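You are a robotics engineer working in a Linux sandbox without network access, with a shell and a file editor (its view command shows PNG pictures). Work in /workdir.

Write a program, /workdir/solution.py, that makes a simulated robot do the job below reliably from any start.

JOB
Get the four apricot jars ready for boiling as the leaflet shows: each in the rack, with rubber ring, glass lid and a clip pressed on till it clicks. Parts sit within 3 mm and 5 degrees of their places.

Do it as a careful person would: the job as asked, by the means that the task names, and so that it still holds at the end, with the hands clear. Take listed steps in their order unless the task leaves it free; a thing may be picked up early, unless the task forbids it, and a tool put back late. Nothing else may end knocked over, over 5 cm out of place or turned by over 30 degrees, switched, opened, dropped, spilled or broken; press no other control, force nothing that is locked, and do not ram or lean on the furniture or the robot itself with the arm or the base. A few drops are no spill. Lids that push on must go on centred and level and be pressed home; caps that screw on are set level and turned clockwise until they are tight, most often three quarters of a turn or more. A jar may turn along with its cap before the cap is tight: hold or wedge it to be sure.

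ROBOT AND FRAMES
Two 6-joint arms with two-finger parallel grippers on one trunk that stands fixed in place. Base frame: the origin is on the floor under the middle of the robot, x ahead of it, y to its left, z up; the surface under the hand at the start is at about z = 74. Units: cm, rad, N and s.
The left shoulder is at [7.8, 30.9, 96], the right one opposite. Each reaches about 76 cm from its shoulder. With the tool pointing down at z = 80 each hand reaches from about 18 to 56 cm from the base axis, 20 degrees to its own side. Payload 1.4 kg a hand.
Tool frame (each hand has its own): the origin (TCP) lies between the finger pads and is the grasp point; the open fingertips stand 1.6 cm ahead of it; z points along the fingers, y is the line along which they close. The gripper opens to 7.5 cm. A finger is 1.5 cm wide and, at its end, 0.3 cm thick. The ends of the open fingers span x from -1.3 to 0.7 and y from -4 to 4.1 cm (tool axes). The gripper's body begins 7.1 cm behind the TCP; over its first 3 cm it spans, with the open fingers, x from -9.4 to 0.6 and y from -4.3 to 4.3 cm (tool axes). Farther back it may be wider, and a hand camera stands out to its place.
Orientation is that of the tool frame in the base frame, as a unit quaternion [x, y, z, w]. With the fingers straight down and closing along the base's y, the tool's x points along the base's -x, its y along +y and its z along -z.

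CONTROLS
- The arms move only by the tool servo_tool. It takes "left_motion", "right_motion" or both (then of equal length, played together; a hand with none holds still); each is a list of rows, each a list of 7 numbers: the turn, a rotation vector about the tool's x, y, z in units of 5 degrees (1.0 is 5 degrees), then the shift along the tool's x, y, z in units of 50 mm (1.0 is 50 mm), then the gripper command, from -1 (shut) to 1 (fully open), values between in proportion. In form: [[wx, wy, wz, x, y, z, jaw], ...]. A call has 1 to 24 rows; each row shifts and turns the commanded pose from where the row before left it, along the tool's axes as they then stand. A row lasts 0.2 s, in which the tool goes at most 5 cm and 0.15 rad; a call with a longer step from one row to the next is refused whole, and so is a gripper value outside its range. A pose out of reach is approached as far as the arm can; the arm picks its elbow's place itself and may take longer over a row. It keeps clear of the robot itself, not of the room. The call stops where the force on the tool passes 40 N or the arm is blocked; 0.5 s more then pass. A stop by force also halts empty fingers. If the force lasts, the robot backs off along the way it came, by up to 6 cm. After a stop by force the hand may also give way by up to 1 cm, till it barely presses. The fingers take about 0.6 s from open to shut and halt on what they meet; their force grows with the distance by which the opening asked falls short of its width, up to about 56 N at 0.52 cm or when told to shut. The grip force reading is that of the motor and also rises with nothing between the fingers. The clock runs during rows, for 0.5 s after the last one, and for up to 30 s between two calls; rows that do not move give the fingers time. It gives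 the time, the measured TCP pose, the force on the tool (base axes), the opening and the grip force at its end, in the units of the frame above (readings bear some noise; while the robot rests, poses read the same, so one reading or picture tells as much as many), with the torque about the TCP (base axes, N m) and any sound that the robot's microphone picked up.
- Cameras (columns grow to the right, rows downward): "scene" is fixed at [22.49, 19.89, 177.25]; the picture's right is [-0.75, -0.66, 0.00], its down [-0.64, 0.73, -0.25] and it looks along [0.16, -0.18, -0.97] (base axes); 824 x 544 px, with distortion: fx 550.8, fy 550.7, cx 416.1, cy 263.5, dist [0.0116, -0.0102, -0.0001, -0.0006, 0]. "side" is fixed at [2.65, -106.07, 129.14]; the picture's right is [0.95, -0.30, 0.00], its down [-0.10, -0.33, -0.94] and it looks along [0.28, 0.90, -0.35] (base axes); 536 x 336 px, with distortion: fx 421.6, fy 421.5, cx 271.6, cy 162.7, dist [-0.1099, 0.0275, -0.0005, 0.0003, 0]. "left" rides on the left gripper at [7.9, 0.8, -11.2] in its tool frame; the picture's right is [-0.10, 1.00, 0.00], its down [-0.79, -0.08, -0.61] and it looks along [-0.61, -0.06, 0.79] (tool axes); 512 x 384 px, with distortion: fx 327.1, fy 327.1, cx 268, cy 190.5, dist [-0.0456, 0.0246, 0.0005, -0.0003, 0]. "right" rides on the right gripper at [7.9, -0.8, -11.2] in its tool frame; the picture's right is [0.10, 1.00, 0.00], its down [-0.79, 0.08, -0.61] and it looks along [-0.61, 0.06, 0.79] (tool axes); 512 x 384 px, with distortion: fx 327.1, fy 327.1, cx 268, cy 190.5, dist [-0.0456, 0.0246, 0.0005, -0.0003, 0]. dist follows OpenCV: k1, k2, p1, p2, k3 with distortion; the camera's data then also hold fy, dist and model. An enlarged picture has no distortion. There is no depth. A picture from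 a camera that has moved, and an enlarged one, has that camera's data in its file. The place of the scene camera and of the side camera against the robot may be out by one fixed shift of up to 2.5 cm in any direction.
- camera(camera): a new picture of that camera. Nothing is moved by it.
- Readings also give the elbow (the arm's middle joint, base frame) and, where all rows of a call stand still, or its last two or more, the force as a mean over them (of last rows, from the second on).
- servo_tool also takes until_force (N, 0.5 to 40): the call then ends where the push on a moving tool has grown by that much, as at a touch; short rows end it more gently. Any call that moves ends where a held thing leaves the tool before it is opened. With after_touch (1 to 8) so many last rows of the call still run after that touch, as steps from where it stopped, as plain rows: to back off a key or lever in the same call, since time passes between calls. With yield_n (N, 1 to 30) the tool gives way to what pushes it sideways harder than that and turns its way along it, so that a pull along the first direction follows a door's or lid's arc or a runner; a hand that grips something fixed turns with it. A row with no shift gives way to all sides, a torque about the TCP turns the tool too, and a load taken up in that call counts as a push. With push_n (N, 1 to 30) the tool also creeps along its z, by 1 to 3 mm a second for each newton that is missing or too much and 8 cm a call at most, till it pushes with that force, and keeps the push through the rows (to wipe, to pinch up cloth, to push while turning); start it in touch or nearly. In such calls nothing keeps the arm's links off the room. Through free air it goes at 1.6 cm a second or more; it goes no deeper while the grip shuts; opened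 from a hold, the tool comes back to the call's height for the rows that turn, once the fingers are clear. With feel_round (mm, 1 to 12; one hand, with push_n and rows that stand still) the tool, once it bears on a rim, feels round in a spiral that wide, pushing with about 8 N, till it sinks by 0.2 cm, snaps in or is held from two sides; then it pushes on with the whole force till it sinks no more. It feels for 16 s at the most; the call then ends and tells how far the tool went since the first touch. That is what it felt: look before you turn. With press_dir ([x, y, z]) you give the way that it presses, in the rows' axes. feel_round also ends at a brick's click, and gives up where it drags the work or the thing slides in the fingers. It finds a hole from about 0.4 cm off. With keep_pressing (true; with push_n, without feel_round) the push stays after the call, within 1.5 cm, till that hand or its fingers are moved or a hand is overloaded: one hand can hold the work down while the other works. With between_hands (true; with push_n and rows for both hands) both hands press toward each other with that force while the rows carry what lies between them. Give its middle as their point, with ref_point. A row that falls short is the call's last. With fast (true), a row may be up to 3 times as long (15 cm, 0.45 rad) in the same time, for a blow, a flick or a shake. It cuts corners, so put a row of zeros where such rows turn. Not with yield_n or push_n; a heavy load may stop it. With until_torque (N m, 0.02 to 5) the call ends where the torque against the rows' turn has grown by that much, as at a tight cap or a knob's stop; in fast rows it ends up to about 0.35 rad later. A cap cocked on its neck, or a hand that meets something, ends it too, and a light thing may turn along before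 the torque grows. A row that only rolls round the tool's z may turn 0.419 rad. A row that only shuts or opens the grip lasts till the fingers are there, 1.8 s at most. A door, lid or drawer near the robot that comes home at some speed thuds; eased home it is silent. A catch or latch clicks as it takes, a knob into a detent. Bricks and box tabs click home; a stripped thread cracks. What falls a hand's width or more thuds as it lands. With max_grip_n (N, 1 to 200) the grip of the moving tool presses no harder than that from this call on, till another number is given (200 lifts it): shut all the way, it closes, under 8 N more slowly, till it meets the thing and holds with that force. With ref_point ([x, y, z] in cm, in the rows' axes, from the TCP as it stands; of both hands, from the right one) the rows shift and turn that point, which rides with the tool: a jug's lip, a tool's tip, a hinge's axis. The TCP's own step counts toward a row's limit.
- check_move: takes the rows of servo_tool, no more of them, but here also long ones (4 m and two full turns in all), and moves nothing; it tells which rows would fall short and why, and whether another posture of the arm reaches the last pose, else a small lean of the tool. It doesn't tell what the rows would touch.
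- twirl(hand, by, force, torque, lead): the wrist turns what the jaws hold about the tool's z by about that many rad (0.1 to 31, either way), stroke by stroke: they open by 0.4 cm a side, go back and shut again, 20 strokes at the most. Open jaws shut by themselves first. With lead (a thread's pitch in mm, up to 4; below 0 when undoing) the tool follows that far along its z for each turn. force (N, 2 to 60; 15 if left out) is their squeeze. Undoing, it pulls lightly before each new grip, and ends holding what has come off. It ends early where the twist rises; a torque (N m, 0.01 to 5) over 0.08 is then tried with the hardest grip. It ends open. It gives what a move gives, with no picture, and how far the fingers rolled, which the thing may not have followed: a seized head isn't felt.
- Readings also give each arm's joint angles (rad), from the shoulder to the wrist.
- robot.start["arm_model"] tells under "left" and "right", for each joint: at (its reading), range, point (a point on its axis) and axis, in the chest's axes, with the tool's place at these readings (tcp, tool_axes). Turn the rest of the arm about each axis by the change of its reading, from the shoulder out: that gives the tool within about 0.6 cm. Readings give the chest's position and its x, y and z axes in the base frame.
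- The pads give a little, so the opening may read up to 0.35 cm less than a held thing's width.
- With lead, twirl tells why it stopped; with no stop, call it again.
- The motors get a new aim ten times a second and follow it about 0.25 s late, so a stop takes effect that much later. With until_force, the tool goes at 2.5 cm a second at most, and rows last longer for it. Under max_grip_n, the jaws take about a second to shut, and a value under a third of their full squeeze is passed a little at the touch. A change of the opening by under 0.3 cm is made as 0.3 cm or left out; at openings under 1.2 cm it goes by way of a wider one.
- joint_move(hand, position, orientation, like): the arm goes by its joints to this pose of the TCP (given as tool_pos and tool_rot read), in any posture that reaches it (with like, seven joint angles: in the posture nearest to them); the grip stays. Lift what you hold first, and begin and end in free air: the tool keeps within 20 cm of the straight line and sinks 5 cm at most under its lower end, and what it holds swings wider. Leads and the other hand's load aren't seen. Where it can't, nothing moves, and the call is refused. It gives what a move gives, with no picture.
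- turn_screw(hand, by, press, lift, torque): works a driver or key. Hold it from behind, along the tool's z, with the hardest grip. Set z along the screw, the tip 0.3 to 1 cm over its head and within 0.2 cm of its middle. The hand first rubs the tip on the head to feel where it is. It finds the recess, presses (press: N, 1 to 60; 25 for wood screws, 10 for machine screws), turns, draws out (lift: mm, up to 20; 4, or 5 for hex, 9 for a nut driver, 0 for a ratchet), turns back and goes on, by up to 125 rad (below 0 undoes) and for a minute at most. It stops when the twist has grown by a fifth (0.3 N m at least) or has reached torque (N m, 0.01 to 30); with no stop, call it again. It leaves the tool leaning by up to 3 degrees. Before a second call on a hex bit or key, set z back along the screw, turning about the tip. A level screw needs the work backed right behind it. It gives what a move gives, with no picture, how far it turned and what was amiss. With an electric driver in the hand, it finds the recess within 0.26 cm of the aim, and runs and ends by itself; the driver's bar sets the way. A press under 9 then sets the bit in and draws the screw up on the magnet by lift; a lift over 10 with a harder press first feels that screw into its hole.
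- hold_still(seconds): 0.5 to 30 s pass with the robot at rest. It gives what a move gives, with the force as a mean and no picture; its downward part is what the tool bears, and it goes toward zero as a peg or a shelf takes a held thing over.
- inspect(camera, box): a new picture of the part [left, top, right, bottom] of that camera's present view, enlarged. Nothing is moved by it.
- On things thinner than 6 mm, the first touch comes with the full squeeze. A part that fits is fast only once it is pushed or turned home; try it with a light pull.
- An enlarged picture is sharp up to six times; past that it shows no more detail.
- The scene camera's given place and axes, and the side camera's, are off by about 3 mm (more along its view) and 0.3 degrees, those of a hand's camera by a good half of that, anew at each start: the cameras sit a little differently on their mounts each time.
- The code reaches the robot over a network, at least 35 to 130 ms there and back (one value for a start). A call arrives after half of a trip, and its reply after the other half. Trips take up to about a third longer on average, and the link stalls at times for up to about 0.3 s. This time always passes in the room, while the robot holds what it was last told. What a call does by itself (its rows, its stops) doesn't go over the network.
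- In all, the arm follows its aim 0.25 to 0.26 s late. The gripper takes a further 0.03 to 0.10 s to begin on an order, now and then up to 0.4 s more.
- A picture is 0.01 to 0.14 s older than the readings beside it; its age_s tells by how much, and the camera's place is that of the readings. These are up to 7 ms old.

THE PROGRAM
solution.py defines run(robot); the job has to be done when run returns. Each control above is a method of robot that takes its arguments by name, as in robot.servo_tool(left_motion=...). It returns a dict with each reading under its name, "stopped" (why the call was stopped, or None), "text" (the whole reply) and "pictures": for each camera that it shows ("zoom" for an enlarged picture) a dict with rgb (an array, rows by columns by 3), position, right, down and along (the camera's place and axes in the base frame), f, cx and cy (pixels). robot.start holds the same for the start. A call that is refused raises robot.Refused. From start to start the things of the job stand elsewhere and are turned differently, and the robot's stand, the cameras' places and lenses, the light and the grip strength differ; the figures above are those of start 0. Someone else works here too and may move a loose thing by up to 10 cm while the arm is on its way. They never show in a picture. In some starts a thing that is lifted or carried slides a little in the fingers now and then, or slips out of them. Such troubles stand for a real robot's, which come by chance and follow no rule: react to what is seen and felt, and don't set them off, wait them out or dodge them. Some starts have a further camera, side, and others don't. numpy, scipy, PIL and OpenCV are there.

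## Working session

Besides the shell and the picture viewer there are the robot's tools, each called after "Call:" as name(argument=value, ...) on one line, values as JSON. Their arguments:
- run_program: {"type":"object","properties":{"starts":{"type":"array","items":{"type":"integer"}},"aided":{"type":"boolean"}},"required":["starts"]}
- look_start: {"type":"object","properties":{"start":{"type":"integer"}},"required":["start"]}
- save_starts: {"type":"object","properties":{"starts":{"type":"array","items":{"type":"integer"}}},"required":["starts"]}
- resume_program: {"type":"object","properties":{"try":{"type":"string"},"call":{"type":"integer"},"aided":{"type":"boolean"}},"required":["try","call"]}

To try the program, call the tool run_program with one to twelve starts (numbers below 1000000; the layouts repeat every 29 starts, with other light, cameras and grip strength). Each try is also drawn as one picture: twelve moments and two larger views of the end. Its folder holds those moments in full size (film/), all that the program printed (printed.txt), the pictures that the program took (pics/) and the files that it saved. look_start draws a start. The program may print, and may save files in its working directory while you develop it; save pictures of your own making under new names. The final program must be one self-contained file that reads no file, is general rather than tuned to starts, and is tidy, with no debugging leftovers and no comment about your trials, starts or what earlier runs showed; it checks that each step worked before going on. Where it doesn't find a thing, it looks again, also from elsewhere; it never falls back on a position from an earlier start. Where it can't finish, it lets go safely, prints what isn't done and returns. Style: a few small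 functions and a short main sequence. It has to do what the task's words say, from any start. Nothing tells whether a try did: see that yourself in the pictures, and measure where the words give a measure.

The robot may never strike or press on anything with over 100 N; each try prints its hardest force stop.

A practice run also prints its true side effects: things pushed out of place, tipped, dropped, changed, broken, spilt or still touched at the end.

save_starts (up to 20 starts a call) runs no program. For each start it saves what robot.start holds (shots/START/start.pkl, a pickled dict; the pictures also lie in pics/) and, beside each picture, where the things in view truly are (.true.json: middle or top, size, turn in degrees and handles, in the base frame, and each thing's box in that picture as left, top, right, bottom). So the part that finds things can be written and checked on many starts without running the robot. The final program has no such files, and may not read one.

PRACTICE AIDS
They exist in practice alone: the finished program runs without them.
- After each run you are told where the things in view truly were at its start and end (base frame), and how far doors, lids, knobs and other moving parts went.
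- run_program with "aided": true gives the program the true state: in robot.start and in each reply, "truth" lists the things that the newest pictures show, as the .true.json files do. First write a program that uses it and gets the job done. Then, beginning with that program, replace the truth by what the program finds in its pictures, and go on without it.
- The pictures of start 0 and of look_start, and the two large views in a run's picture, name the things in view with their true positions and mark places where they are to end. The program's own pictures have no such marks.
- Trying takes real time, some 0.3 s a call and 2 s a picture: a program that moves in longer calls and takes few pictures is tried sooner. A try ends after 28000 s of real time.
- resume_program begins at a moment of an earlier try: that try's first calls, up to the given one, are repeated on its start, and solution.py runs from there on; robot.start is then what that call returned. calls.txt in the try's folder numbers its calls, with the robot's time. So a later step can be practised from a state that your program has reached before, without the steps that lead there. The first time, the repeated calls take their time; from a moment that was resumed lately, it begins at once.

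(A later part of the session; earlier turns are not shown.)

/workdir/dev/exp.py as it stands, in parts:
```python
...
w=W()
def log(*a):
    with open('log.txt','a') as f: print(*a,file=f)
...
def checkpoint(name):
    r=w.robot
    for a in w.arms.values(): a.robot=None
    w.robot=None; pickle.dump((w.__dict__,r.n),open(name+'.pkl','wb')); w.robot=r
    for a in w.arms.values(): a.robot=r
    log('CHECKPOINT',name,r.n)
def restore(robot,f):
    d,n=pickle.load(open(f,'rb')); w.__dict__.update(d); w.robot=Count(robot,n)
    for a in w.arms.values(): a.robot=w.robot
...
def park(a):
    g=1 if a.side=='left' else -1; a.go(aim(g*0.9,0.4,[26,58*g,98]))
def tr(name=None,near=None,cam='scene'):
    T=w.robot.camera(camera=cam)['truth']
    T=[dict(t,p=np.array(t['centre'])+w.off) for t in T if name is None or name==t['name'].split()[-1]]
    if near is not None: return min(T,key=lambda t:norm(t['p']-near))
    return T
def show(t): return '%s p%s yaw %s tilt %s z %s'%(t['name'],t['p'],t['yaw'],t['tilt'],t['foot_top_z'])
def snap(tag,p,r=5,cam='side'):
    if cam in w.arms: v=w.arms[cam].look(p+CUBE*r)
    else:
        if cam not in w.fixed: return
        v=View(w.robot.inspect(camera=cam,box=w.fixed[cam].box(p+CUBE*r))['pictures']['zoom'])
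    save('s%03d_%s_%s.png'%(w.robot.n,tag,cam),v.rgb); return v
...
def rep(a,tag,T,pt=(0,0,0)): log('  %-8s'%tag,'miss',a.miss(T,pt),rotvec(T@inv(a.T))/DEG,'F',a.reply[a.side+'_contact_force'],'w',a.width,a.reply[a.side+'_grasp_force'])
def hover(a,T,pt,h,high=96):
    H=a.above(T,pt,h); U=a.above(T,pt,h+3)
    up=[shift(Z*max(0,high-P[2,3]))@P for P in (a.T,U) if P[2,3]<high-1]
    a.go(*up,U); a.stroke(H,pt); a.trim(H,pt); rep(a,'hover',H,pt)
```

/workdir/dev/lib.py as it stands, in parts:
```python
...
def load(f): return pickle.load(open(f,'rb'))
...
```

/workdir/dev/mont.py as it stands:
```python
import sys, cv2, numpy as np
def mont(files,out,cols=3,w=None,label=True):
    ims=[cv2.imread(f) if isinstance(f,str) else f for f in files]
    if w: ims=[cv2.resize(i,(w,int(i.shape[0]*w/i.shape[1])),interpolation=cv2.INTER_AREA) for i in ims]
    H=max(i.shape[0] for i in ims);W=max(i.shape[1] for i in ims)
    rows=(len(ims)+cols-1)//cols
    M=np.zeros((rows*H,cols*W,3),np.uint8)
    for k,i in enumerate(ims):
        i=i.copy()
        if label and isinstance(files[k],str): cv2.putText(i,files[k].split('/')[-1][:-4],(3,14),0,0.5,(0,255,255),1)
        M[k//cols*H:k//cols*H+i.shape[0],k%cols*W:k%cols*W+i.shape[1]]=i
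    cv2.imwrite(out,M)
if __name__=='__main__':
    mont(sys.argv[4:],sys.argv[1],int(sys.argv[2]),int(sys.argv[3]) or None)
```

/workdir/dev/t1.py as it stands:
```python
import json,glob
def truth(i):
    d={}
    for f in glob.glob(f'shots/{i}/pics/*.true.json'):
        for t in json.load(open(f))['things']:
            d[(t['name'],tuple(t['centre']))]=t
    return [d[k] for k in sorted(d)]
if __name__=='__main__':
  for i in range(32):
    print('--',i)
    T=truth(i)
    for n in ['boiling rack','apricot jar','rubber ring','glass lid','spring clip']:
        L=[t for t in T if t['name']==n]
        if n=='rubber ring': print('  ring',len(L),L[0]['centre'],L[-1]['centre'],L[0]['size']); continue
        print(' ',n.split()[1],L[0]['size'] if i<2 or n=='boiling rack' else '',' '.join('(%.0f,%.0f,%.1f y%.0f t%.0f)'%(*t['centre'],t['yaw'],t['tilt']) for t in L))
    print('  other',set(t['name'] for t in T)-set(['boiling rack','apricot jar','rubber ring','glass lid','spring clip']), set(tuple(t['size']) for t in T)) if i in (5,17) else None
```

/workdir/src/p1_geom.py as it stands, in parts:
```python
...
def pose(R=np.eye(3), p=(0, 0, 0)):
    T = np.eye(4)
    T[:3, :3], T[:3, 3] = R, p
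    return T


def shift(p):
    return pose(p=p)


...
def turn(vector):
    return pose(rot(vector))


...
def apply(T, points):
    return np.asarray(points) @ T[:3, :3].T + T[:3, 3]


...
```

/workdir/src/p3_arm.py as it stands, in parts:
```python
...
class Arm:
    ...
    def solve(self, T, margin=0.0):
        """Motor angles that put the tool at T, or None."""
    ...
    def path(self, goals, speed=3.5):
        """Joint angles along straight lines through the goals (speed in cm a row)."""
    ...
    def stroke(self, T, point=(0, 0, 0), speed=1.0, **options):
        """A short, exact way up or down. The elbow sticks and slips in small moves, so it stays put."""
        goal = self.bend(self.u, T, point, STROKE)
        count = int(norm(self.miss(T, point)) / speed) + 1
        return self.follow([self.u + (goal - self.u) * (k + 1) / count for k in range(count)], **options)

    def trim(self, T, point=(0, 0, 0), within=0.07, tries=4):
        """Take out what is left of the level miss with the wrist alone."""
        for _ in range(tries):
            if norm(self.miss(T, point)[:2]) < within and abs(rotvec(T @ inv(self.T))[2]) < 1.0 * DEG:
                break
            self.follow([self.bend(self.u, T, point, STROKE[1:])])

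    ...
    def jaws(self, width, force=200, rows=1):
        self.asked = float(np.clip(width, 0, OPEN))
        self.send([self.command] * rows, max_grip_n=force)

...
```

```bash
cd /workdir; cat src/p2_rack.py; cat src/p3_arm.py
```

```text
# ---------------------------------------------------------------- the rack's holes

PITCH = np.array([1.6, 1.4])
PATTERN_RADIUS = 10.3
HOLES = np.array([(i + j % 2 / 2, j) for i in range(-8, 9) for j in range(-8, 9)]) * PITCH
HOLES = HOLES[norm(HOLES, axis=1) < PATTERN_RADIUS]
HOLDERS = np.array([(x, y, 0.0) for x in (-5.0, 5.0) for y in (-5.0, 5.0)])


def dark_dots(view, frame, half, density=20, roundness=0.95):
    """Centres (frame's xy) of the dark spots that are as large as the rack's holes."""
    grey = cv2.GaussianBlur(cv2.cvtColor(view.plan(frame, half, density), cv2.COLOR_RGB2GRAY), (0, 0), 0.04 * density)
    size = int(1.0 * density) | 1
    ground = cv2.morphologyEx(grey, cv2.MORPH_CLOSE, cv2.getStructuringElement(cv2.MORPH_ELLIPSE, (size, size)))
    dots = []
    for outline in cv2.findContours(np.uint8(grey < 0.7 * ground), cv2.RETR_LIST, cv2.CHAIN_APPROX_NONE)[0]:
        m = cv2.moments(outline)
        if 0.1 < m["m00"] / density ** 2 < 0.6:
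            small, large = np.linalg.eigvalsh([[m["mu20"], m["mu11"]], [m["mu11"], m["mu02"]]])
            if small > 0.45 * large and m["m00"] ** 2 > roundness * 4 * np.pi * np.sqrt(small * large):
                dots.append((m["m10"] / m["m00"], m["m01"] / m["m00"]))
    return np.reshape(dots, (-1, 2)) / density - half


def nearest_knot(points):
    row = np.round(points[:, 1] / PITCH[1])
    column = np.round(points[:, 0] / PITCH[0] - row % 2 / 2) + row % 2 / 2
    return np.c_[column, row] * PITCH


def grow_lattice(dots, seed):
    """Knots of the hole pattern, counted from the seed, for the dots that belong to it."""
    flat = dots - dots[seed]
    distance = norm(flat, axis=1)
    for reach in (2.0, 3.6, 5.5, 8, 12, 25):
        knots = nearest_knot(flat)
        good = (distance < reach) & (norm(knots - flat, axis=1) < (0.4 if reach < 3 else 0.25))
        if good.sum() < 3:
            break
        terms = np.c_[dots, np.ones(len(dots))]
        if good.sum() >= 20:
            terms = np.c_[terms, dots ** 2, dots.prod(1)]
        flat = terms @ np.linalg.lstsq(terms[good], knots[good], rcond=None)[0]
    knots = nearest_knot(flat)
    return knots, (norm(knots - flat, axis=1) < 0.12) & good


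def match_holes(view, rack, trust):
    """Holes (rack frame) and their pixels. The less the trust in the view's pose, the more the pattern's rim counts."""
    dots = dark_dots(view, rack, 14.0)
    if len(dots) < 8:
        return None
    gaps = cKDTree(dots).query(dots, 5)[0][:, 1:]
    seeds = np.argsort(np.abs(gaps - 1.6).sum(1))[:4]
    knots, good, seed = max(((*grow_lattice(dots, s), s) for s in seeds), key=lambda grown: grown[1].sum())
    if good.sum() < 8:
        return None
    knots, dots = knots[good], dots[good]
    offset = np.median(dots - knots, axis=0)
    knots = knots + max(HOLES, key=lambda o: (norm(knots + o, axis=1) < PATTERN_RADIUS).sum() - trust * norm(o - offset))
    keep = norm(knots, axis=1) < PATTERN_RADIUS
    lifted = np.zeros((keep.sum(), 1))
    return np.c_[knots[keep], lifted], view.project(apply(rack, np.c_[dots[keep], lifted]))


def camera_from_holes(view, rack, holes, pixels):
    """The camera pose that explains the pixels, and the weight (6 x 6) of a turn and shift in its own axes."""
    points = apply(rack, holes)

    def errors(x):
        return (View(view.picture, view.T @ pose(rot(x[:3]), x[3:])).project(points) - pixels).ravel()

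    fit = least_squares(errors, np.zeros(6), loss="soft_l1", f_scale=0.3)
    return view.T @ pose(rot(fit.x[:3]), fit.x[3:]), fit.jac.T @ fit.jac / max(0.25, fit.fun.std()) ** 2


def rough_rack(view):
    """Middle of the densest patch of holes in a whole picture."""
    frame, half = shift((45, 10, PLATE)), np.array([36.0, 50.0])
    dots = dark_dots(view, frame, half, density=12, roundness=0.9)
    if len(dots) < 30:
        return None
    tree = cKDTree(dots)
    dots = dots[(np.abs(tree.query(dots, 4)[0][:, 1:] - 1.6) < 0.25).all(1)]
    if len(dots) < 15:
        return None
    crowd = max(cKDTree(dots).query_ball_point(dots, 11), key=len)
    return apply(frame, np.r_[(dots[crowd].min(0) + dots[crowd].max(0)) / 2, 0])


def fit_rack(view, middle):
    """Rack pose (x from handle to handle) as seen from a camera of known attitude; its height is left free."""
    dots = dark_dots(view, shift(middle), 14.0)
    if len(dots) < 20:
        return None
    pairs = cKDTree(dots).query_pairs(1.9, output_type="ndarray")
    steps = dots[pairs[:, 0]] - dots[pairs[:, 1]]
    yaw = np.angle(np.exp(6j * heading(steps.T)).sum()) / 6
    fits = []
    for start in yaw + np.arange(3) * 60 * DEG:
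        match = match_holes(view, pose(rot(Z * start), middle), trust=0.05)
        if match is not None and len(match[0]) >= 20:
            fit = least_squares(lambda x: (view.project(apply(pose(rot(Z * x[3]), x[:3]), match[0])) - match[1]).ravel(),
                                np.r_[middle, start], loss="soft_l1", f_scale=0.5)
            fits.append((fit.cost / len(match[0]), pose(rot(Z * fit.x[3]), fit.x[:3])))
    return min(fits, key=lambda f: f[0])[1] if fits else None


# ---------------------------------------------------------------- the arms

SHOULDER_OUT, UPPER_ARM, FOREARM, WRIST = 2.0, 26.4, np.array([-6.0, 0, 24.5]), 7.4
HAND = np.array([4.4, 0, 16.63])
LOWEST = np.array([-2.4, -1.45, 0.45, -1.47, -1.47, -2.0])
HIGHEST = np.array([2.4, 1.98, 2.95, 1.47, 1.47, 2.0])
FRICTION = np.array([0.005, 0.026, 0.019, 0.016, 0.014, 0.012])
BREAKAWAY = np.array([0.015, 0.03, 0.035, 0, 0, 0])
STROKE = [1, 3, 4, 5]
OPEN = 7.5
# Expected size of the errors: joint zeros, sag, backlash, place of the arm, turn and shift of the hand.
ERROR_SIZE = np.r_[[0.02, 0.04, 0.04, 0.05, 0.05, 0.05], [0.01] * 5, [0.002] * 6, [1.5, 1.5, 0.7], [0.01] * 3, [0.15] * 3]


def forward(u, base):
    R = rot(Z * u[0])
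    p = base + R @ X * SHOULDER_OUT
    for angle, link in zip(u[1:4], (Z * UPPER_ARM, FOREARM, Z * WRIST)):
        R = R @ rot(Y * angle)
        p = p + R @ link
    R = R @ rot(X * u[4]) @ rot(Z * u[5])
    return pose(R, p + R @ HAND)


def inverse(T, base):
    """Joint angles for a tool pose, or None if it is too far."""
    w = T[:3, 3] - T[:3, :3] @ HAND - base
    swing = heading(w)
    R = rot(-Z * swing) @ T[:3, :3]
    pitch = np.arctan2(R[0, 2], R[2, 2]) % (2 * np.pi)
    r, z = np.hypot(*w[:2]) - SHOULDER_OUT - WRIST * np.sin(pitch), w[2] - WRIST * np.cos(pitch)
    fore = norm(FOREARM)
    bend = (r * r + z * z - UPPER_ARM ** 2 - fore ** 2) / (2 * UPPER_ARM * fore)
    if abs(bend) > 1:
        return None
    shoulder = np.arctan2(r, z) - np.arctan2(fore * np.sqrt(1 - bend ** 2), UPPER_ARM + fore * bend)
    elbow = np.arccos(bend) - np.arctan2(FOREARM[0], FOREARM[2])
    return np.array([swing, shoulder, elbow, pitch - shoulder - elbow,
                     -np.arcsin(np.clip(R[1, 2], -1, 1)), np.arctan2(R[1, 0], R[1, 1])])


def bending(u, slack, error):
    """How far the links stand from the motors' angles."""
    upper, fore, hand = np.sin(np.cumsum(u[1:4]) - [0, 0.24, 0])
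    sideways = np.sin(u[4]) * np.cos(u[1:4].sum())
    sag = error[6:11]
    return (error[:6] + error[11:17] * slack
            + [0, sag[0] * (upper - 0.5) + sag[1] * (fore - 1), sag[2] * (fore - 1), sag[3] * hand, sag[4] * sideways, 0])


class Arm:
    """One arm. Its poses are true poses in the room, not the motors' readings."""

    def __init__(self, robot, side):
        self.robot, self.side = robot, side
        self.base = np.array(robot.start["chest position"]) + robot.start["arm_model"][side]["point"][0]
        self.base[2] = robot.start["chest position"][2]
        self.error = np.zeros(len(ERROR_SIZE))
        self.sightings = []
        self.way, self.slack, self.lead = np.zeros(6), np.zeros(6), {1: FRICTION, -1: -FRICTION}
        self.asked = OPEN
        self.take(robot.start)
        self.command = self.read
        self.wide = View(robot.start["pictures"][side])
        self.mount = inv(self.read) @ self.wide.given

    def take(self, reply):
        self.reply = reply
        self.read = pose(Rotation.from_quat(reply[self.side + "_tool_rot"]).as_matrix(), reply[self.side + "_tool_pos"])
        self.u = inverse(self.read, self.base)
        if self.u is None:
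            sign = 1 if self.side == "right" else -1
            angles = np.delete(reply[self.side + "_joint angles"], 2) - np.eye(6)[4] * np.pi / 2
            self.u = angles * [sign, 1, 1, 1, sign, sign]
        self.width = reply[self.side + "_width"]

    def model(self, u, slack, error):
        return forward(u + bending(u, slack, error), self.base + error[17:20]) @ pose(rot(error[20:23]), error[23:26])

    @property
    def T(self):
        return self.model(self.u, self.slack, self.error)

    def solve(self, T, margin=0.0):
        """Motor angles that put the tool at T, or None."""
        error = self.error
        u = inverse(T @ inv(pose(rot(error[20:23]), error[23:26])), self.base + error[17:20])
        if u is None:
            return None
        u = u - bending(u - error[:6], self.slack, error)
        return u if (u > LOWEST + margin).all() and (u < HIGHEST - margin).all() else None

    def learn(self, camera, weight):
        """Refit the arm's errors to one more sighting of its camera's true pose."""
        spread = inv(weight) + np.diag([0.0015] * 3 + [0.06] * 3) ** 2
        self.sightings.append((self.u, self.slack, inv(camera), np.linalg.cholesky(inv(spread)).T))

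        def errors(error):
            gaps = [(root, seen @ self.model(u, slack, error) @ self.mount) for u, slack, seen, root in self.sightings]
            return np.concatenate([error / ERROR_SIZE] + [
                root @ np.r_[cv2.Rodrigues(gap[:3, :3])[0].ravel(), gap[:3, 3]] for root, gap in gaps])

        self.error = least_squares(errors, self.error, x_scale=ERROR_SIZE, max_nfev=6).x

    def look(self, points=None):
        """A picture from the hand's camera, enlarged on the given points."""
        self.wide.T = self.T @ self.mount
        if points is None:
            return View(self.robot.camera(camera=self.side)["pictures"][self.side], self.wide.T)
        return View(self.robot.inspect(camera=self.side, box=self.wide.box(points))["pictures"]["zoom"], self.wide.T)

    def line(self, start, goal, speed):
        """Joint angles along a straight line that starts and ends gently."""
        A, B = forward(start, self.base), forward(goal, self.base)
        spin = (goal[0] - goal[5]) - (start[0] - start[5])
        spin += wrap(heading(B[:3, 1]) - heading(A[:3, 1]) - spin) if abs(A[2, 1]) + abs(B[2, 1]) < 0.7 else 0
        level = pose(rot(-Z * spin) @ B[:3, :3], B[:3, 3])
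        length = max(norm(B[:3, 3] - A[:3, 3]), 36 * np.hypot(spin, norm(rotvec(inv(A) @ level))))
        count = int(1.3 * length / speed) + 2
        steps = np.arange(1, count + 1) / count
        steps -= 0.8 * np.sin(2 * np.pi * steps) / (2 * np.pi) * min(1.0, 4 / count + 0.3)
        path = []
        for t in steps:
            T = between(A, level, t)
            path.append(inverse(pose(rot(Z * spin * t) @ T[:3, :3], T[:3, 3]), self.base))
        if any(u is None or (u < np.minimum(LOWEST, start) - 0.04).any() or (u > np.maximum(HIGHEST, start) + 0.04).any()
               for u in path):
            return [start + t * (goal - start) for t in steps]
        return path

    def send(self, poses, **options):
        """Lead the commanded pose through poses; returns why the robot stopped, if it did."""
        jaw = 2 * self.asked / OPEN - 1
        rows = []
        for goal in poses:
            start, step = self.command, inv(self.command) @ goal
            parts = int(max(norm(step[:3, 3]) / 4.8, norm(rotvec(step)) / 0.145)) + 1
            for k in range(parts):
                T = between(start, goal, (k + 1) / parts)
                step, self.command = inv(self.command) @ T, T
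                rows.append([float(v) for v in (*rotvec(step) / (5 * DEG), *step[:3, 3] / 5, jaw)])
        for k in range(0, len(rows), 24):
            self.take(self.robot.servo_tool(**{self.side + "_motion": rows[k:k + 24]}, **options))
            if self.reply["stopped"]:
                self.command = self.read
                return self.reply["stopped"]
        return None

    def follow(self, path, **options):
        """Run along joint angles, adding to each command what the joint's friction takes away."""
        start, last, way, run, poses = self.u, self.u, self.way, np.zeros(6), []
        for u in path:
            step = np.where(np.abs(u - last) > 0.0007, u - last, 0)
            run = np.where(step * way < 0, 0, run) + np.abs(step)
            way, last = np.where(step == 0, way, np.sign(step)), last + step
            command = last + (self.lead[1] * (1 + way) + self.lead[-1] * (1 - way)) / 2
            command[2] = max(command[2], 0.3)
            poses.append(forward(command, self.base))
        stopped = self.send(poses + poses[-1:], **options)
        self.slack = np.where((np.abs(self.u - start) > 0.002) | (run > 0.02), way, self.slack)
        self.way = way * [1, 0, 0, 1, 1, 1]
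        if not stopped and not options:
            for side in (1, -1):
                lesson = (way == side) * (run > BREAKAWAY) * 0.7 * np.clip(last - self.u, -0.02, 0.02)
                self.lead[side] = np.clip(self.lead[side] + lesson, side * FRICTION - 0.03, side * FRICTION + 0.03)
        return stopped

    def path(self, goals, speed=3.5):
        """Joint angles along straight lines through the goals (speed in cm a row)."""
        path = [self.u]
        for T in goals:
            u = self.solve(T, -0.04)
            if u is None:
                raise Trouble("the %s hand cannot reach %s" % (self.side, T[:3, 3].round(1)))
            path += self.line(path[-1], u, speed)
        return path[1:]

    def go(self, *goals, speed=3.5, **options):
        return self.follow(self.path(goals, speed), **options)

    def bend(self, start, T, point, joints):
        """Angles that bring a point of the hand to its place at T by the given joints alone."""
        u, level = start.copy(), [1, 1, 1 in joints]
        for _ in range(3):
            slack = np.where(np.abs(u - start) > 0.002, np.sign(u - start), self.slack)

            def gap(u):
                now = self.model(u, slack, self.error)
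                return np.r_[(apply(T, point) - apply(now, point)) * level,
                             cv2.Rodrigues(T[:3, :3] @ now[:3, :3].T)[0].ravel() * [1, 1, 5]]

            J = np.array([gap(u) - gap(u + np.eye(6)[j] * 1e-4) for j in joints]).T / 1e-4
            u[joints] += np.linalg.lstsq(J, gap(u), rcond=None)[0]
        return u

    def above(self, T, point, height):
        """The pose from which a stroke of that height ends at T."""
        u = self.solve(T, -0.04)
        if u is None:
            raise Trouble("the %s hand cannot reach %s" % (self.side, T[:3, 3].round(1)))
        return self.model(self.bend(u, shift(Z * height) @ T, point, STROKE), self.slack, self.error)

    def stroke(self, T, point=(0, 0, 0), speed=1.0, **options):
        """A short, exact way up or down. The elbow sticks and slips in small moves, so it stays put."""
        goal = self.bend(self.u, T, point, STROKE)
        count = int(norm(self.miss(T, point)) / speed) + 1
        return self.follow([self.u + (goal - self.u) * (k + 1) / count for k in range(count)], **options)

    def trim(self, T, point=(0, 0, 0), within=0.07, tries=4):
        """Take out what is left of the level miss with the wrist alone."""
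        for _ in range(tries):
            if norm(self.miss(T, point)[:2]) < within and abs(rotvec(T @ inv(self.T))[2]) < 1.0 * DEG:
                break
            self.follow([self.bend(self.u, T, point, STROKE[1:])])

    def miss(self, T, point=(0, 0, 0)):
        return apply(T, point) - apply(self.T, point)

    def jaws(self, width, force=200, rows=1):
        self.asked = float(np.clip(width, 0, OPEN))
        self.send([self.command] * rows, max_grip_n=force)

    def resync(self):
        """In free air: command the present pose outright, so that the command is known again."""
        self.take(self.robot.joint_move(hand=self.side, position=self.command[:3, 3].tolist(),
                                        orientation=Rotation.from_matrix(self.command[:3, :3]).as_quat().tolist()))
```

```bash
cd /workdir; cat dev/lib.py; cat dev/exp.py; cat solution.py
```

```text
import glob,pickle,time,sys,os
for f in sorted(glob.glob('/workdir/src/p*.py')): exec(compile(open(f).read(),f,'exec'))
np.set_printoptions(precision=2,suppress=True,linewidth=170)
sys.path.insert(0,'/workdir/dev')
from mont import mont
from t1 import truth
def load(f): return pickle.load(open(f,'rb'))
import json
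def view(f):
    d=json.load(open(f+'.json')); d['rgb']=cv2.imread(f+'.png')[...,::-1].copy(); return View(d)
def save(f,rgb): cv2.imwrite(f,np.ascontiguousarray(rgb[...,::-1]))
from lib import *
class W: pass
w=W()
def log(*a):
    with open('log.txt','a') as f: print(*a,file=f)
class Count:
    def __init__(s,r,n=0): s.r=r; s.n=n; s.start=r.start; s.Refused=r.Refused
    def __getattr__(s,k):
        f=getattr(s.r,k)
        def g(**kw):
            out=f(**kw); s.n+=1; s.last=out
            t=out.get('text','')
            for word in ('click','thud','crack'):
                if word in t: log('   SOUND',s.n,[l for l in t.split('\n') if word in l])
            if out.get('stopped'): log('   STOP',s.n,out['stopped'])
            return out
        return g
def checkpoint(name):
    r=w.robot
    for a in w.arms.values(): a.robot=None
    w.robot=None; pickle.dump((w.__dict__,r.n),open(name+'.pkl','wb')); w.robot=r
    for a in w.arms.values(): a.robot=r
    log('CHECKPOINT',name,r.n)
def restore(robot,f):
    d,n=pickle.load(open(f,'rb')); w.__dict__.update(d); w.robot=Count(robot,n)
    for a in w.arms.values(): a.robot=w.robot
CUBE=np.array(list(itertools.product((-1,1),repeat=3)))
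def park(a):
    g=1 if a.side=='left' else -1; a.go(aim(g*0.9,0.4,[26,58*g,98]))
def tr(name=None,near=None,cam='scene'):
    T=w.robot.camera(camera=cam)['truth']
    T=[dict(t,p=np.array(t['centre'])+w.off) for t in T if name is None or name==t['name'].split()[-1]]
    if near is not None: return min(T,key=lambda t:norm(t['p']-near))
    return T
def show(t): return '%s p%s yaw %s tilt %s z %s'%(t['name'],t['p'],t['yaw'],t['tilt'],t['foot_top_z'])
def snap(tag,p,r=5,cam='side'):
    if cam in w.arms: v=w.arms[cam].look(p+CUBE*r)
    else:
        if cam not in w.fixed: return
        v=View(w.robot.inspect(camera=cam,box=w.fixed[cam].box(p+CUBE*r))['pictures']['zoom'])
    save('s%03d_%s_%s.png'%(w.robot.n,tag,cam),v.rgb); return v
def setup(robot,sides=('left','right')):
    w.robot=robot=Count(robot); w.arms={s:Arm(robot,s) for s in ('left','right')}
    for a in w.arms.values(): a.resync(); park(a)
    r=robot.camera(camera='scene'); wide=View(r['pictures']['scene']); m=rough_rack(wide)
    v=View(robot.inspect(camera='scene',box=wide.box(m+CUBE*[12,12,1]))['pictures']['zoom'])
    rack=fit_rack(v,m); dz=PLATE-rack[2,3]; rack[2,3]=PLATE; w.rack=rack; wide.T=shift(Z*dz)@wide.T
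    t=[t for t in r['truth'] if 'rack' in t['name']][0]; w.off=np.r_[rack[:2,3]-t['centre'][:2],0]
    w.fixed={'scene':wide}
    if 'side' in robot.start['pictures']: w.fixed['side']=View(robot.start['pictures']['side'])
    log('rack',rack[:3,3],heading(rack[:3,0])/DEG,t['yaw'],w.off)
    for s in sides:
        a=w.arms[s]; h=heading(rack[:3,3]-a.base)
        for k,(dy,lean,dist,z) in enumerate([(0,0.1,2,96),(0.9,0.3,8,91),(-0.9,0.3,8,91),(0,0.6,14,90),(0,0.1,12,90),(0,0.4,4,90)]):
            T=aim(h+dy,lean,rack[:3,3]*[1,1,0]+rot(Z*(h+dy))@[-dist,0,z])
            if a.solve(T) is None: log('skip',s,k); continue
            a.go(T); v=a.look(); mt=match_holes(v,rack,0.2 if not a.sightings else 3)
            if mt is None: log(s,k,'none'); continue
            C,Wt=camera_from_holes(v,rack,*mt); log(s,k,len(mt[0]),(C@inv(a.mount))[:3,3]-a.T[:3,3],rotvec(inv(a.T)@C@inv(a.mount))/DEG); a.learn(C,Wt)
        park(a)
def rep(a,tag,T,pt=(0,0,0)): log('  %-8s'%tag,'miss',a.miss(T,pt),rotvec(T@inv(a.T))/DEG,'F',a.reply[a.side+'_contact_force'],'w',a.width,a.reply[a.side+'_grasp_force'])
def hover(a,T,pt,h,high=96):
    H=a.above(T,pt,h); U=a.above(T,pt,h+3)
    up=[shift(Z*max(0,high-P[2,3]))@P for P in (a.T,U) if P[2,3]<high-1]
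    a.go(*up,U); a.stroke(H,pt); a.trim(H,pt); rep(a,'hover',H,pt)
import sys; sys.path.insert(0,'/workdir/dev')
from exp import *
S=lambda k: sorted(tr(k),key=lambda t:t['p'][0])
def held(a,kind,pt):
    t=tr(kind,apply(a.T,pt),a.side); h=apply(inv(a.T),t['p']); log('  held',kind,h,t['tilt'],t['yaw'],a.width); return h
def run(robot):
    setup(robot); a=w.arms['left']; b=w.arms['right']
    jars,rings,lids=S('jar'),S('ring'),S('lid')
    foot=jars[1]['p']-Z*4.2; hold=min(apply(w.rack,HOLDERS),key=lambda p:p[0]+p[1])
    T=aim(0,0.2,foot+Z*6.6); hover(a,T,(0,0,0),4); a.stroke(T); a.trim(T); a.jaws(0,20)
    G=inv(a.T)@pose(p=foot); a.go(shift(Z*12)@a.T); pt=G[:3,3]; T=pose(rot(Z*heading(hold-a.base)),hold)@inv(G); hover(a,T,pt,4)
    a.stroke(shift(-Z*0.2)@T,pt); a.jaws(7.5); a.stroke(shift(Z*4)@a.T); a.go(shift(Z*6)@a.T); t=tr('jar',hold+Z*4,'left'); log(show(t)); top=w.top=t['p']+Z*4.2
    lean=0.25; p=rings[1]['p']; pt=np.array([0.1,0,0.9]); T=aim(0,lean,p+Y*0.17)@shift(-pt)
    hover(a,T,pt,3,92); a.stroke(T,pt); a.trim(T,pt); a.jaws(5.5,rows=2); err=-held(a,'ring',pt)[1]
    T=aim(0,lean,p+Y*(err+0.4))@shift(-pt); a.trim(T,pt); a.jaws(6.3); c=tr('ring',p,'left')['p']+Y*err
    pt=np.array([0.1,0,1.2]); T=aim(0,lean,c+Y*(2.12+0.55))@shift(-pt)
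    a.stroke(shift(Z*3)@a.T,pt); a.jaws(1.1); hover(a,T,pt,1.8,0); a.stroke(T,pt,0.6); rep(a,'in gap',T,pt); a.jaws(0,15); a.stroke(shift(Z*3.5)@T,pt); pt=held(a,'ring',pt)
    T=aim(heading(top-a.base),lean,top+Z*0.4)@shift(-pt); hover(a,T,pt,2,92); pt=held(a,'ring',pt); T=aim(heading(top-a.base),lean,top+Z*0.4)@shift(-pt); a.stroke(T,pt); a.trim(T,pt)
    a.jaws(1.6,rows=2); a.stroke(shift(Z*3)@a.T); a.jaws(7.5); log(show(tr('ring',top,'left')),top); a.go(shift(Z*8)@a.T); park(a)
    p=lids[1]['p']; pt=np.array([0.1,0,1.2]); T=aim(heading(p-b.base),0.45,p)@shift(-pt); hover(b,T,pt,3,90); b.stroke(T,pt); b.trim(T,pt); b.jaws(0,15); b.stroke(shift(Z*3)@T,pt); pt=held(b,'lid',pt)
    T=aim(heading(top-b.base),0.45,top+Z*0.15)@shift(-pt); hover(b,T,pt,2.2,92); pt=held(b,'lid',pt); T=aim(heading(top-b.base),0.45,top+Z*0.15)@shift(-pt)
    b.stroke(T,pt,0.6); b.jaws(6.6); b.stroke(shift(Z*3)@b.T); b.jaws(7.5); log(show(tr('lid',top,'right')),top); b.go(shift(Z*6)@b.T); park(b); checkpoint('lidded')
    t=tr('clip',np.array([40,-22,75.6])); C=pose(rot(Z*t['yaw']*DEG)@rot(X*np.pi/2),t['p'])@shift(Z*0.85)
    pt=np.array([0.05,0,0.75]); yaw=wrap(t['yaw']*DEG,np.pi); T=aim(yaw,0.05,C[:3,3]+Z*0.8)@shift(-pt)
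    b.jaws(2.2); hover(b,T,pt,3,90); snap('cliphover',t['p'],4,'right'); b.stroke(T,pt); b.trim(T,pt); rep(b,'atclip',T,pt); b.jaws(0,15); snap('clipgrip',t['p'],4,'right'); w.K=inv(b.T)@C
    b.stroke(shift(Z*3)@T,pt); b.go(shift(Z*14)@T); held(b,'clip',pt); log(apply(w.K,-Z*0.85)); snap('clipup',b.T[:3,3],4,'right'); snap('clipup',b.T[:3,3],4); snap('hand',apply(b.T,-Z*9),13);snap('hand',apply(b.T,-Z*9),13,'scene'); checkpoint('pinched')
```

View /workdir/start0/pics/000_scene.png

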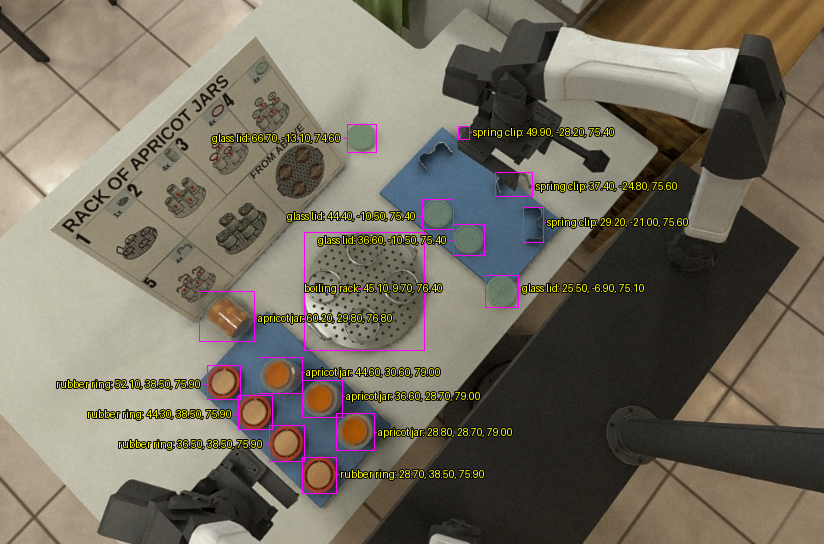

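```bash
cd /workdir; cat dev/t1.py; ls runs/020_start5 runs/020_start5/pics | head -60; cat runs/020_start5/log.txt; ls shots/5 shots/5/pics; cat dev/mont.py
```

```text
import json,glob
def truth(i):
    d={}
    for f in glob.glob(f'shots/{i}/pics/*.true.json'):
        for t in json.load(open(f))['things']:
            d[(t['name'],tuple(t['centre']))]=t
    return [d[k] for k in sorted(d)]
if __name__=='__main__':
  for i in range(32):
    print('--',i)
    T=truth(i)
    for n in ['boiling rack','apricot jar','rubber ring','glass lid','spring clip']:
        L=[t for t in T if t['name']==n]
        if n=='rubber ring': print('  ring',len(L),L[0]['centre'],L[-1]['centre'],L[0]['size']); continue
        print(' ',n.split()[1],L[0]['size'] if i<2 or n=='boiling rack' else '',' '.join('(%.0f,%.0f,%.1f y%.0f t%.0f)'%(*t['centre'],t['yaw'],t['tilt']) for t in L))
    print('  other',set(t['name'] for t in T)-set(['boiling rack','apricot jar','rubber ring','glass lid','spring clip']), set(tuple(t['size']) for t in T)) if i in (5,17) else None
runs/020_start5:
calls.txt
film
film.png
lidded.pkl
log.txt
pics
pinched.pkl
printed.txt
s125_cliphover_right.png
s130_clipgrip_right.png
s134_clipup_right.png
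s135_clipup_side.png
s136_hand_side.png
s137_hand_scene.png
solution.py

runs/020_start5/pics:
000_left.json
000_left.png
000_right.json
000_right.png
000_scene.json
000_scene.png
000_side.json
000_side.png
006_scene.json
006_scene.png
007_zoom.json
007_zoom.png
010_left.json
010_left.png
012_left.json
012_left.png
016_left.json
016_left.png
018_left.json
018_left.png
021_left.json
021_left.png
023_left.json
023_left.png
029_right.json
029_right.png
031_right.json
031_right.png
034_right.json
034_right.png
038_scene.json
038_scene.png
039_scene.json
039_scene.png
040_scene.json
040_scene.png
063_left.json
063_left.png
075_left.json
075_left.png
082_left.json
082_left.png
rack [45.83 10.72 74.9 ] -13.261401930144208 -14.0 [0.23 1.72 0.  ]
left 0 92 [ 0.42  1.9  -0.26] [ 0.14 -0.36  1.53]
left 1 109 [-0.06  0.14 -0.09] [-0.1   0.15  0.06]
left 2 102 [-0.04 -0.36  0.1 ] [ 0.06 -0.04  0.51]
left 3 96 [-0.01 -0.08  0.05] [ 0.17 -0.1   0.39]
left 4 105 [-0.01  0.09 -0.03] [-0.1  -0.05 -0.04]
left 5 75 [-0.07  0.01 -0.01] [0.   0.08 0.11]
skip right 0
skip right 1
skip right 2
right 3 57 [-0.46  2.31  0.79] [ 0.8  -3.85 -1.54]
right 4 103 [-0.09  0.37 -0.11] [-0.17 -0.33  0.08]
right 5 80 [-0.06  0.03 -0.08] [-0.01  0.04 -0.19]
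  hover    miss [ 0.01  0.03 -0.12] [0.42 0.66 0.21] F [-0.6, 0.1, 0.1] w 7.5 0.0
  hover    miss [ 0.02 -0.01  0.13] [-0.57  0.45  0.08] F [0.9, 0.3, -2.1] w 5.74 19.6
apricot jar p[39.83  7.02 79.1 ] yaw -124.0 tilt 0 z [74.9, 83.3]
  hover    miss [-0.15 -0.06 -0.2 ] [-0.65  0.04  0.04] F [-0.2, -1.0, -0.6] w 7.5 0.2
  held ring [ 0.13 -0.16  0.95] 0 -90.0 5.74
  hover    miss [-0.09 -0.02  0.  ] [-0.18 -0.11  0.12] F [0.6, 0.5, -0.4] w 1.08 0.1
  in gap   miss [ 0.19 -0.12  0.03] [-0.44 -0.83 -0.09] F [-1.0, -0.2, 1.9] w 1.08 0.0
  held ring [-0.13 -2.82  1.19] 2 -91.0 0.53
  hover    miss [ 0.   -0.01 -0.15] [ 0.62 -0.54 -0.07] F [0.4, 0.2, -0.3] w 0.53 16.1
  held ring [ 0.14 -2.63  1.26] 2 -125.0 0.53
rubber ring p[39.83  7.02 82.5 ] yaw -125.0 tilt 0 z [82.4, 82.7] [39.83  7.02 83.3 ]
  hover    miss [-0.04  0.02 -0.02] [-0.13  0.15  0.19] F [-0.9, -0.6, 1.2] w 7.5 0.0
  held lid [0.35 0.01 1.23] 1 -90.0 5.7
  hover    miss [-0.07 -0.11 -0.05] [-0.37  0.58  0.06] F [-2.0, -0.3, 0.5] w 5.7 12.4
  held lid [ 0.43 -0.02  1.42] 1 -73.0 5.7
glass lid p[39.83  7.02 83.3 ] yaw -73.0 tilt 0 z [82.7, 83.9] [39.83  7.02 83.3 ]
CHECKPOINT lidded 116
  hover    miss [ 0.01 -0.03 -0.21] [-0.09 -0.61 -0.03] F [0.8, 0.0, -0.6] w 2.2 0.1
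  atclip   miss [ 0.03 -0.04 -0.26] [ 0.07 -0.82 -0.03] F [-0.8, -0.4, 0.4] w 2.2 0.1
  held clip [-0.13 -0.96  1.92] 90 -174.0 0.74
[-0.27 -0.86  1.87]
CHECKPOINT pinched 137
shots/5:
pics
start.pkl

shots/5/pics:
000_left.json
000_left.png
000_left.true.json
000_right.json
000_right.png
000_right.true.json
000_scene.json
000_scene.png
000_scene.true.json
000_side.json
000_side.png
000_side.true.json
import sys, cv2, numpy as np
def mont(files,out,cols=3,w=None,label=True):
    ims=[cv2.imread(f) if isinstance(f,str) else f for f in files]
    if w: ims=[cv2.resize(i,(w,int(i.shape[0]*w/i.shape[1])),interpolation=cv2.INTER_AREA) for i in ims]
    H=max(i.shape[0] for i in ims);W=max(i.shape[1] for i in ims)
    rows=(len(ims)+cols-1)//cols
    M=np.zeros((rows*H,cols*W,3),np.uint8)
    for k,i in enumerate(ims):
        i=i.copy()
        if label and isinstance(files[k],str): cv2.putText(i,files[k].split('/')[-1][:-4],(3,14),0,0.5,(0,255,255),1)
        M[k//cols*H:k//cols*H+i.shape[0],k%cols*W:k%cols*W+i.shape[1]]=i
    cv2.imwrite(out,M)
if __name__=='__main__':
    mont(sys.argv[4:],sys.argv[1],int(sys.argv[2]),int(sys.argv[3]) or None)
```

```bash
cd /workdir; python dev/mont.py tmp/m.png 3 420 runs/020_start5/s1*.png; ls runs/*/s*leaf* tmp | head -50
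```

```text
tmp:
a.png
b.png
m.png
m0.png
m1.png
m2.png
m3.png
m4.png
m5.png
m6.png
m7.png
res5.pklls: cannot access 'runs/*/s*leaf*': No such file or directory
```

View /workdir/tmp/m.png

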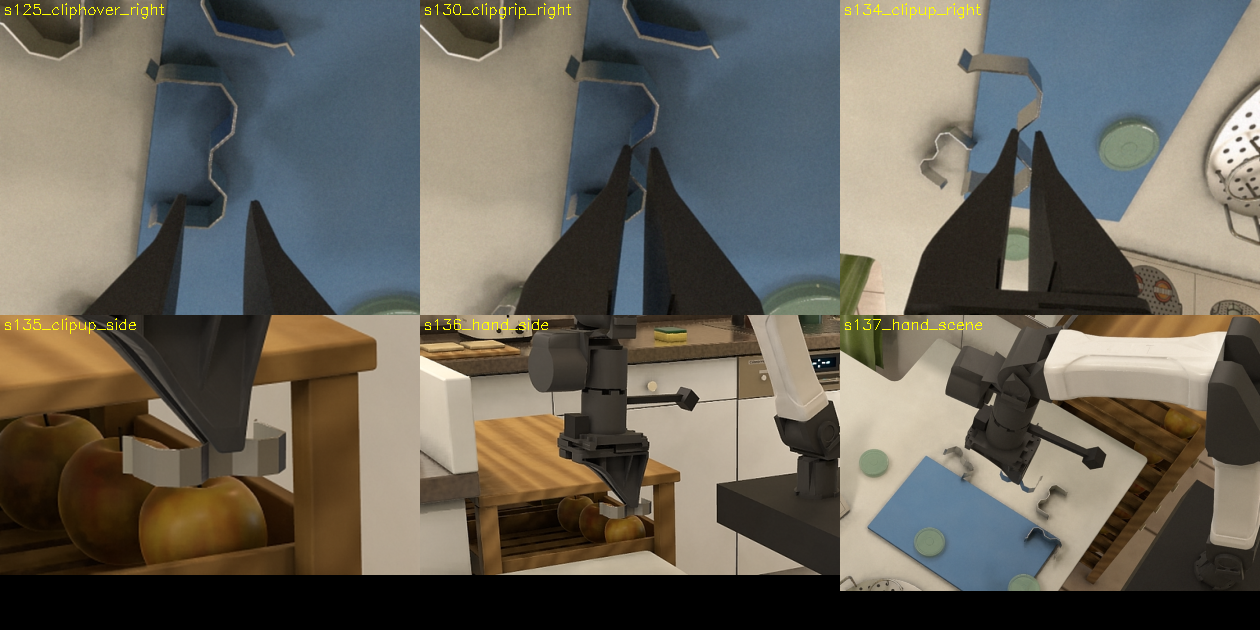

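```bash
cd /workdir; cat > dev/h1.py <<'EOF'
from exp import *
d,n=pickle.load(open('/workdir/runs/020_start5/pinched.pkl','rb'))
a,b=d['arms']['left'],d['arms']['right']; K=d['K']
print(K, a.base,b.base, d['top'], d['rack'])
res=[]
def marg(a,T):
    u=a.solve(T)
    return -1 if u is None else np.minimum(u-LOWEST,HIGHEST-u).min()
for flip in (1,-1):
  K=pose(np.array([[1,0,0],[0,0,flip],[0,-flip,0]]),(0.05,0,1.55))
  for s in (1,-1):
    Gt=pose(np.array([[0,s,0],[s,0,0],[0,0,-1]]).T,(0,0,-0.2))
    res=[]
    for x in (30,35,40,45):
      for y in (-20,-10,0,10):
        for z in (84,90):
          for yaw in np.arange(-180,180,15):
            for roll in (30,45,60):
              for lean in (-0.2,0,0.2):
                Tb=aim(yaw*DEG,lean,(x,y,z))@turn(X*flip*roll*DEG)
                C=Tb@K; Ta=C@Gt
                if Ta[2,2]>0: Tb=aim(yaw*DEG,lean,(x,y,z))@turn(-X*flip*roll*DEG); C=Tb@K; Ta=C@Gt
                m=min(marg(a,Ta),marg(b,Tb))
                if m>0: res.append((m,x,y,z,yaw,roll,lean,a.solve(Ta),b.solve(Tb),(inv(Ta)@Tb)[:3,2]))
    res.sort(key=lambda r:-r[0]); print('flip',flip,'s',s,len(res))
    for r in res[:5]: print(np.round(r[0],2),*r[1:])
EOF
cd dev; time python h1.py
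```

```text
[[ 1.   -0.02 -0.   -0.27]
 [ 0.   -0.    1.   -0.01]
 [-0.02 -1.   -0.    1.87]
 [ 0.    0.    0.    1.  ]] [ 6.01 30.   96.  ] [  6.01 -30.    96.  ] [39.83  7.02 83.3 ] [[ 0.97  0.23  0.   45.83]
 [-0.23  0.97  0.   10.72]
 [ 0.    0.    1.   74.9 ]
 [ 0.    0.    0.    1.  ]]
flip 1 s 1 557
0.73 40 10 84 -30 60 0.2 [-0.23  0.68  1.71  0.74  0.55 -1.26] [ 0.67  0.65  2.1  -0.59 -0.24  1.24] [-1. -0. -0.]
0.68 35 10 84 -30 45 0.2 [-0.2   0.7   1.86  0.72  0.79 -1.14] [ 0.8   0.5   2.09 -0.19 -0.06  1.28] [-1.  0. -0.]
0.68 35 10 84 -30 60 0.2 [-0.26  0.53  1.98  0.6   0.55 -1.3 ] [ 0.76  0.57  2.27 -0.69 -0.17  1.28] [-1. -0. -0.]
0.65 35 10 90 -30 60 0.2 [-0.26  0.4   1.89  0.82  0.55 -1.3 ] [ 0.76  0.37  2.24 -0.46 -0.17  1.28] [-1. -0. -0.]
0.65 30 10 84 -30 45 0.2 [-0.23  0.57  2.12  0.57  0.79 -1.18] [ 0.9   0.41  2.24 -0.25  0.02  1.35] [-1.  0. -0.]
flip 1 s -1 1295
0.86 40 -10 84 0 30 0.2 [-0.74  0.68  1.89 -0.36  0.61  0.6 ] [ 0.26  0.5   1.87  0.51 -0.47  0.31] [ 1. -0.  0.]
0.84 35 -10 84 0 30 0.2 [-0.82  0.59  2.08 -0.48  0.54  0.54] [ 0.3   0.34  2.11  0.41 -0.46  0.36] [ 1. -0.  0.]
0.84 40 -10 90 -15 45 0.2 [-0.75  0.65  1.46  0.46  0.58  0.94] [ 0.19  0.29  2.06  0.31 -0.63  0.57] [ 1.  0. -0.]
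0.83 35 0 90 0 45 0.2 [-0.7   0.21  2.12  0.14  0.46  0.75] [ 0.47  0.34  1.99  0.31 -0.62  0.59] [1. 0. 0.]
0.83 35 -10 90 0 30 0.2 [-0.82  0.43  2.02 -0.27  0.54  0.54] [ 0.3   0.23  1.99  0.64 -0.46  0.36] [ 1. -0.  0.]
flip -1 s 1 364
0.48 30 10 84 150 60 0 [-0.55  0.32  2.07  0.74  0.51  1.5 ] [ 1.09  0.51  2.44 -0.8   0.03 -1.52] [ 1.  0. -0.]
0.48 30 10 90 150 60 0 [-0.55  0.22  1.93  0.98  0.51  1.5 ] [ 1.09  0.28  2.41 -0.53  0.03 -1.52] [ 1.  0. -0.]
0.47 30 10 84 150 60 0.2 [-0.55  0.48  1.85  1.    0.52  1.5 ] [ 1.04  0.48  2.45 -0.78 -0.11 -1.37] [ 1. -0. -0.]
0.43 30 -10 90 135 30 -0.2 [-0.78  0.7   1.44  0.82  1.04  1.55] [ 0.88 -0.17  2.5   0.37  0.21 -1.56] [ 1. -0. -0.]
0.42 30 10 84 165 60 0.2 [-0.53  0.39  1.98  0.81  0.55  1.22] [ 0.92  0.47  2.44 -0.7  -0.44 -1.58] [1. 0. 0.]
flip -1 s -1 400
0.57 30 10 84 135 45 -0.2 [-0.27  0.72  1.84  0.9   0.74 -0.88] [ 1.22  0.53  2.11 -0.12  0.43 -1.35] [-1. -0.  0.]
0.53 30 10 84 120 60 -0.2 [-0.36  0.65  1.78  0.94  0.51 -0.81] [ 1.3   0.65  2.12 -0.41  0.73 -1.23] [-1. -0. -0.]
0.53 30 10 84 135 60 -0.2 [-0.32  0.52  2.    0.72  0.54 -1.07] [ 1.24  0.6   2.31 -0.68  0.48 -1.47] [-1.  0. -0.]
0.53 30 10 90 135 60 -0.2 [-0.32  0.39  1.91  0.94  0.54 -1.07] [ 1.24  0.38  2.29 -0.45  0.48 -1.47] [-1.  0. -0.]
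0.53 30 10 84 135 60 0 [-0.35  0.61  1.83  0.94  0.46 -1.11] [ 1.2   0.55  2.35 -0.69  0.35 -1.33] [-1. -0. -0.]
real	0m4.029s
user	0m4.091s
sys	0m0.056s
```

```bash
cd /workdir; cat > solution.py <<'EOF'
import sys; sys.path.insert(0,'/workdir/dev')
from exp import *
def held(a,kind,pt):
    t=tr(kind,apply(a.T,pt),a.side); h=apply(inv(a.T),t['p']); log('  held',kind,h,t['tilt'],t['yaw'],a.width); return h
def run(robot):
    restore(robot,'/workdir/runs/020_start5/pinched.pkl'); a=w.arms['left']; b=w.arms['right']
    Tb=aim(0,0.2,(38,-10,85))@turn(X*35*DEG)
    Gt=pose(np.array([[0,-1,0],[-1,0,0],[0,0,-1]]).T,(0,0,-0.2))
    b.go(Tb); C=b.T@w.K; Ta=C@Gt; log(Ta,a.solve(Ta),b.u)
    a.go(aim(0,0.3,(40,15,97)),Ta@shift(-Z*7)); a.go(Ta@shift(-Z*3.5)); rep(a,'pre',Ta@shift(-Z*3.5))
    snap('pre',C[:3,3],5,'left'); snap('pre',C[:3,3],5,'right'); snap('pre',C[:3,3],16,'scene'); snap('pre',C[:3,3],16,'side')
    h=held(a,'clip',Z*4); C[:3,3]=apply(a.T,h)+C[:3,2]*0.85; Ta=C@Gt; log('corr',C[:3,3]-(b.T@w.K)[:3,3])
    a.go(Ta,speed=1.5); rep(a,'at',Ta); a.trim(Ta); rep(a,'at',Ta); held(a,'clip',Z)
    snap('at',C[:3,3],5,'left'); snap('at',C[:3,3],5,'right'); snap('at',C[:3,3],6,'side')
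    a.jaws(0,20); held(a,'clip',Z); log(b.reply['right_width'])
    b.jaws(1.6,rows=2); b.go(b.T@shift(-Z*5),speed=2); h=held(a,'clip',Z)
    snap('got',C[:3,3],5,'left'); snap('got',C[:3,3],5,'right'); snap('got',C[:3,3],6,'side')
    park(b)
    G=inv(Gt); G[:3,3]=h-Z*0.85; w.G=G
    top=w.top+Z*0.6; R=w.rack[:3,:3]
    T=max((pose(R@rot(Z*k*np.pi),top)@inv(G) for k in (0,1)),key=lambda T:-9 if a.solve(T) is None else -abs(a.solve(T)[5])); w.T=T
    hover(a,T,G[:3,3],4,92); h=held(a,'clip',Z); snap('over',top,5,'left'); snap('over',top,6,'side'); checkpoint('over')
    pt=h-Z*0.85
    for d in (2,1,0.6,0.3,0,-0.3,-0.6,-1.0,-1.5,-2):
        P=pose(T[:3,:3],top+Z*d)@shift(-pt); a.stroke(P,pt); 
        if d>0.8: a.trim(P,pt)
        rep(a,'d%.1f'%d,P,pt); log(show(tr('clip',top,'left')),a.reply['text'].split('\n')[0][:200])
        if d in(0.3,-0.6,-2): snap('d',top,5,'left'); snap('d',top,6,'side')
    a.jaws(7.5,rows=2); a.stroke(shift(Z*4)@T,pt); log(show(tr('clip',top,'left')),top); snap('end',top,5,'left'); snap('end',top,6,'side')
EOF
```

```text
(no output)
```

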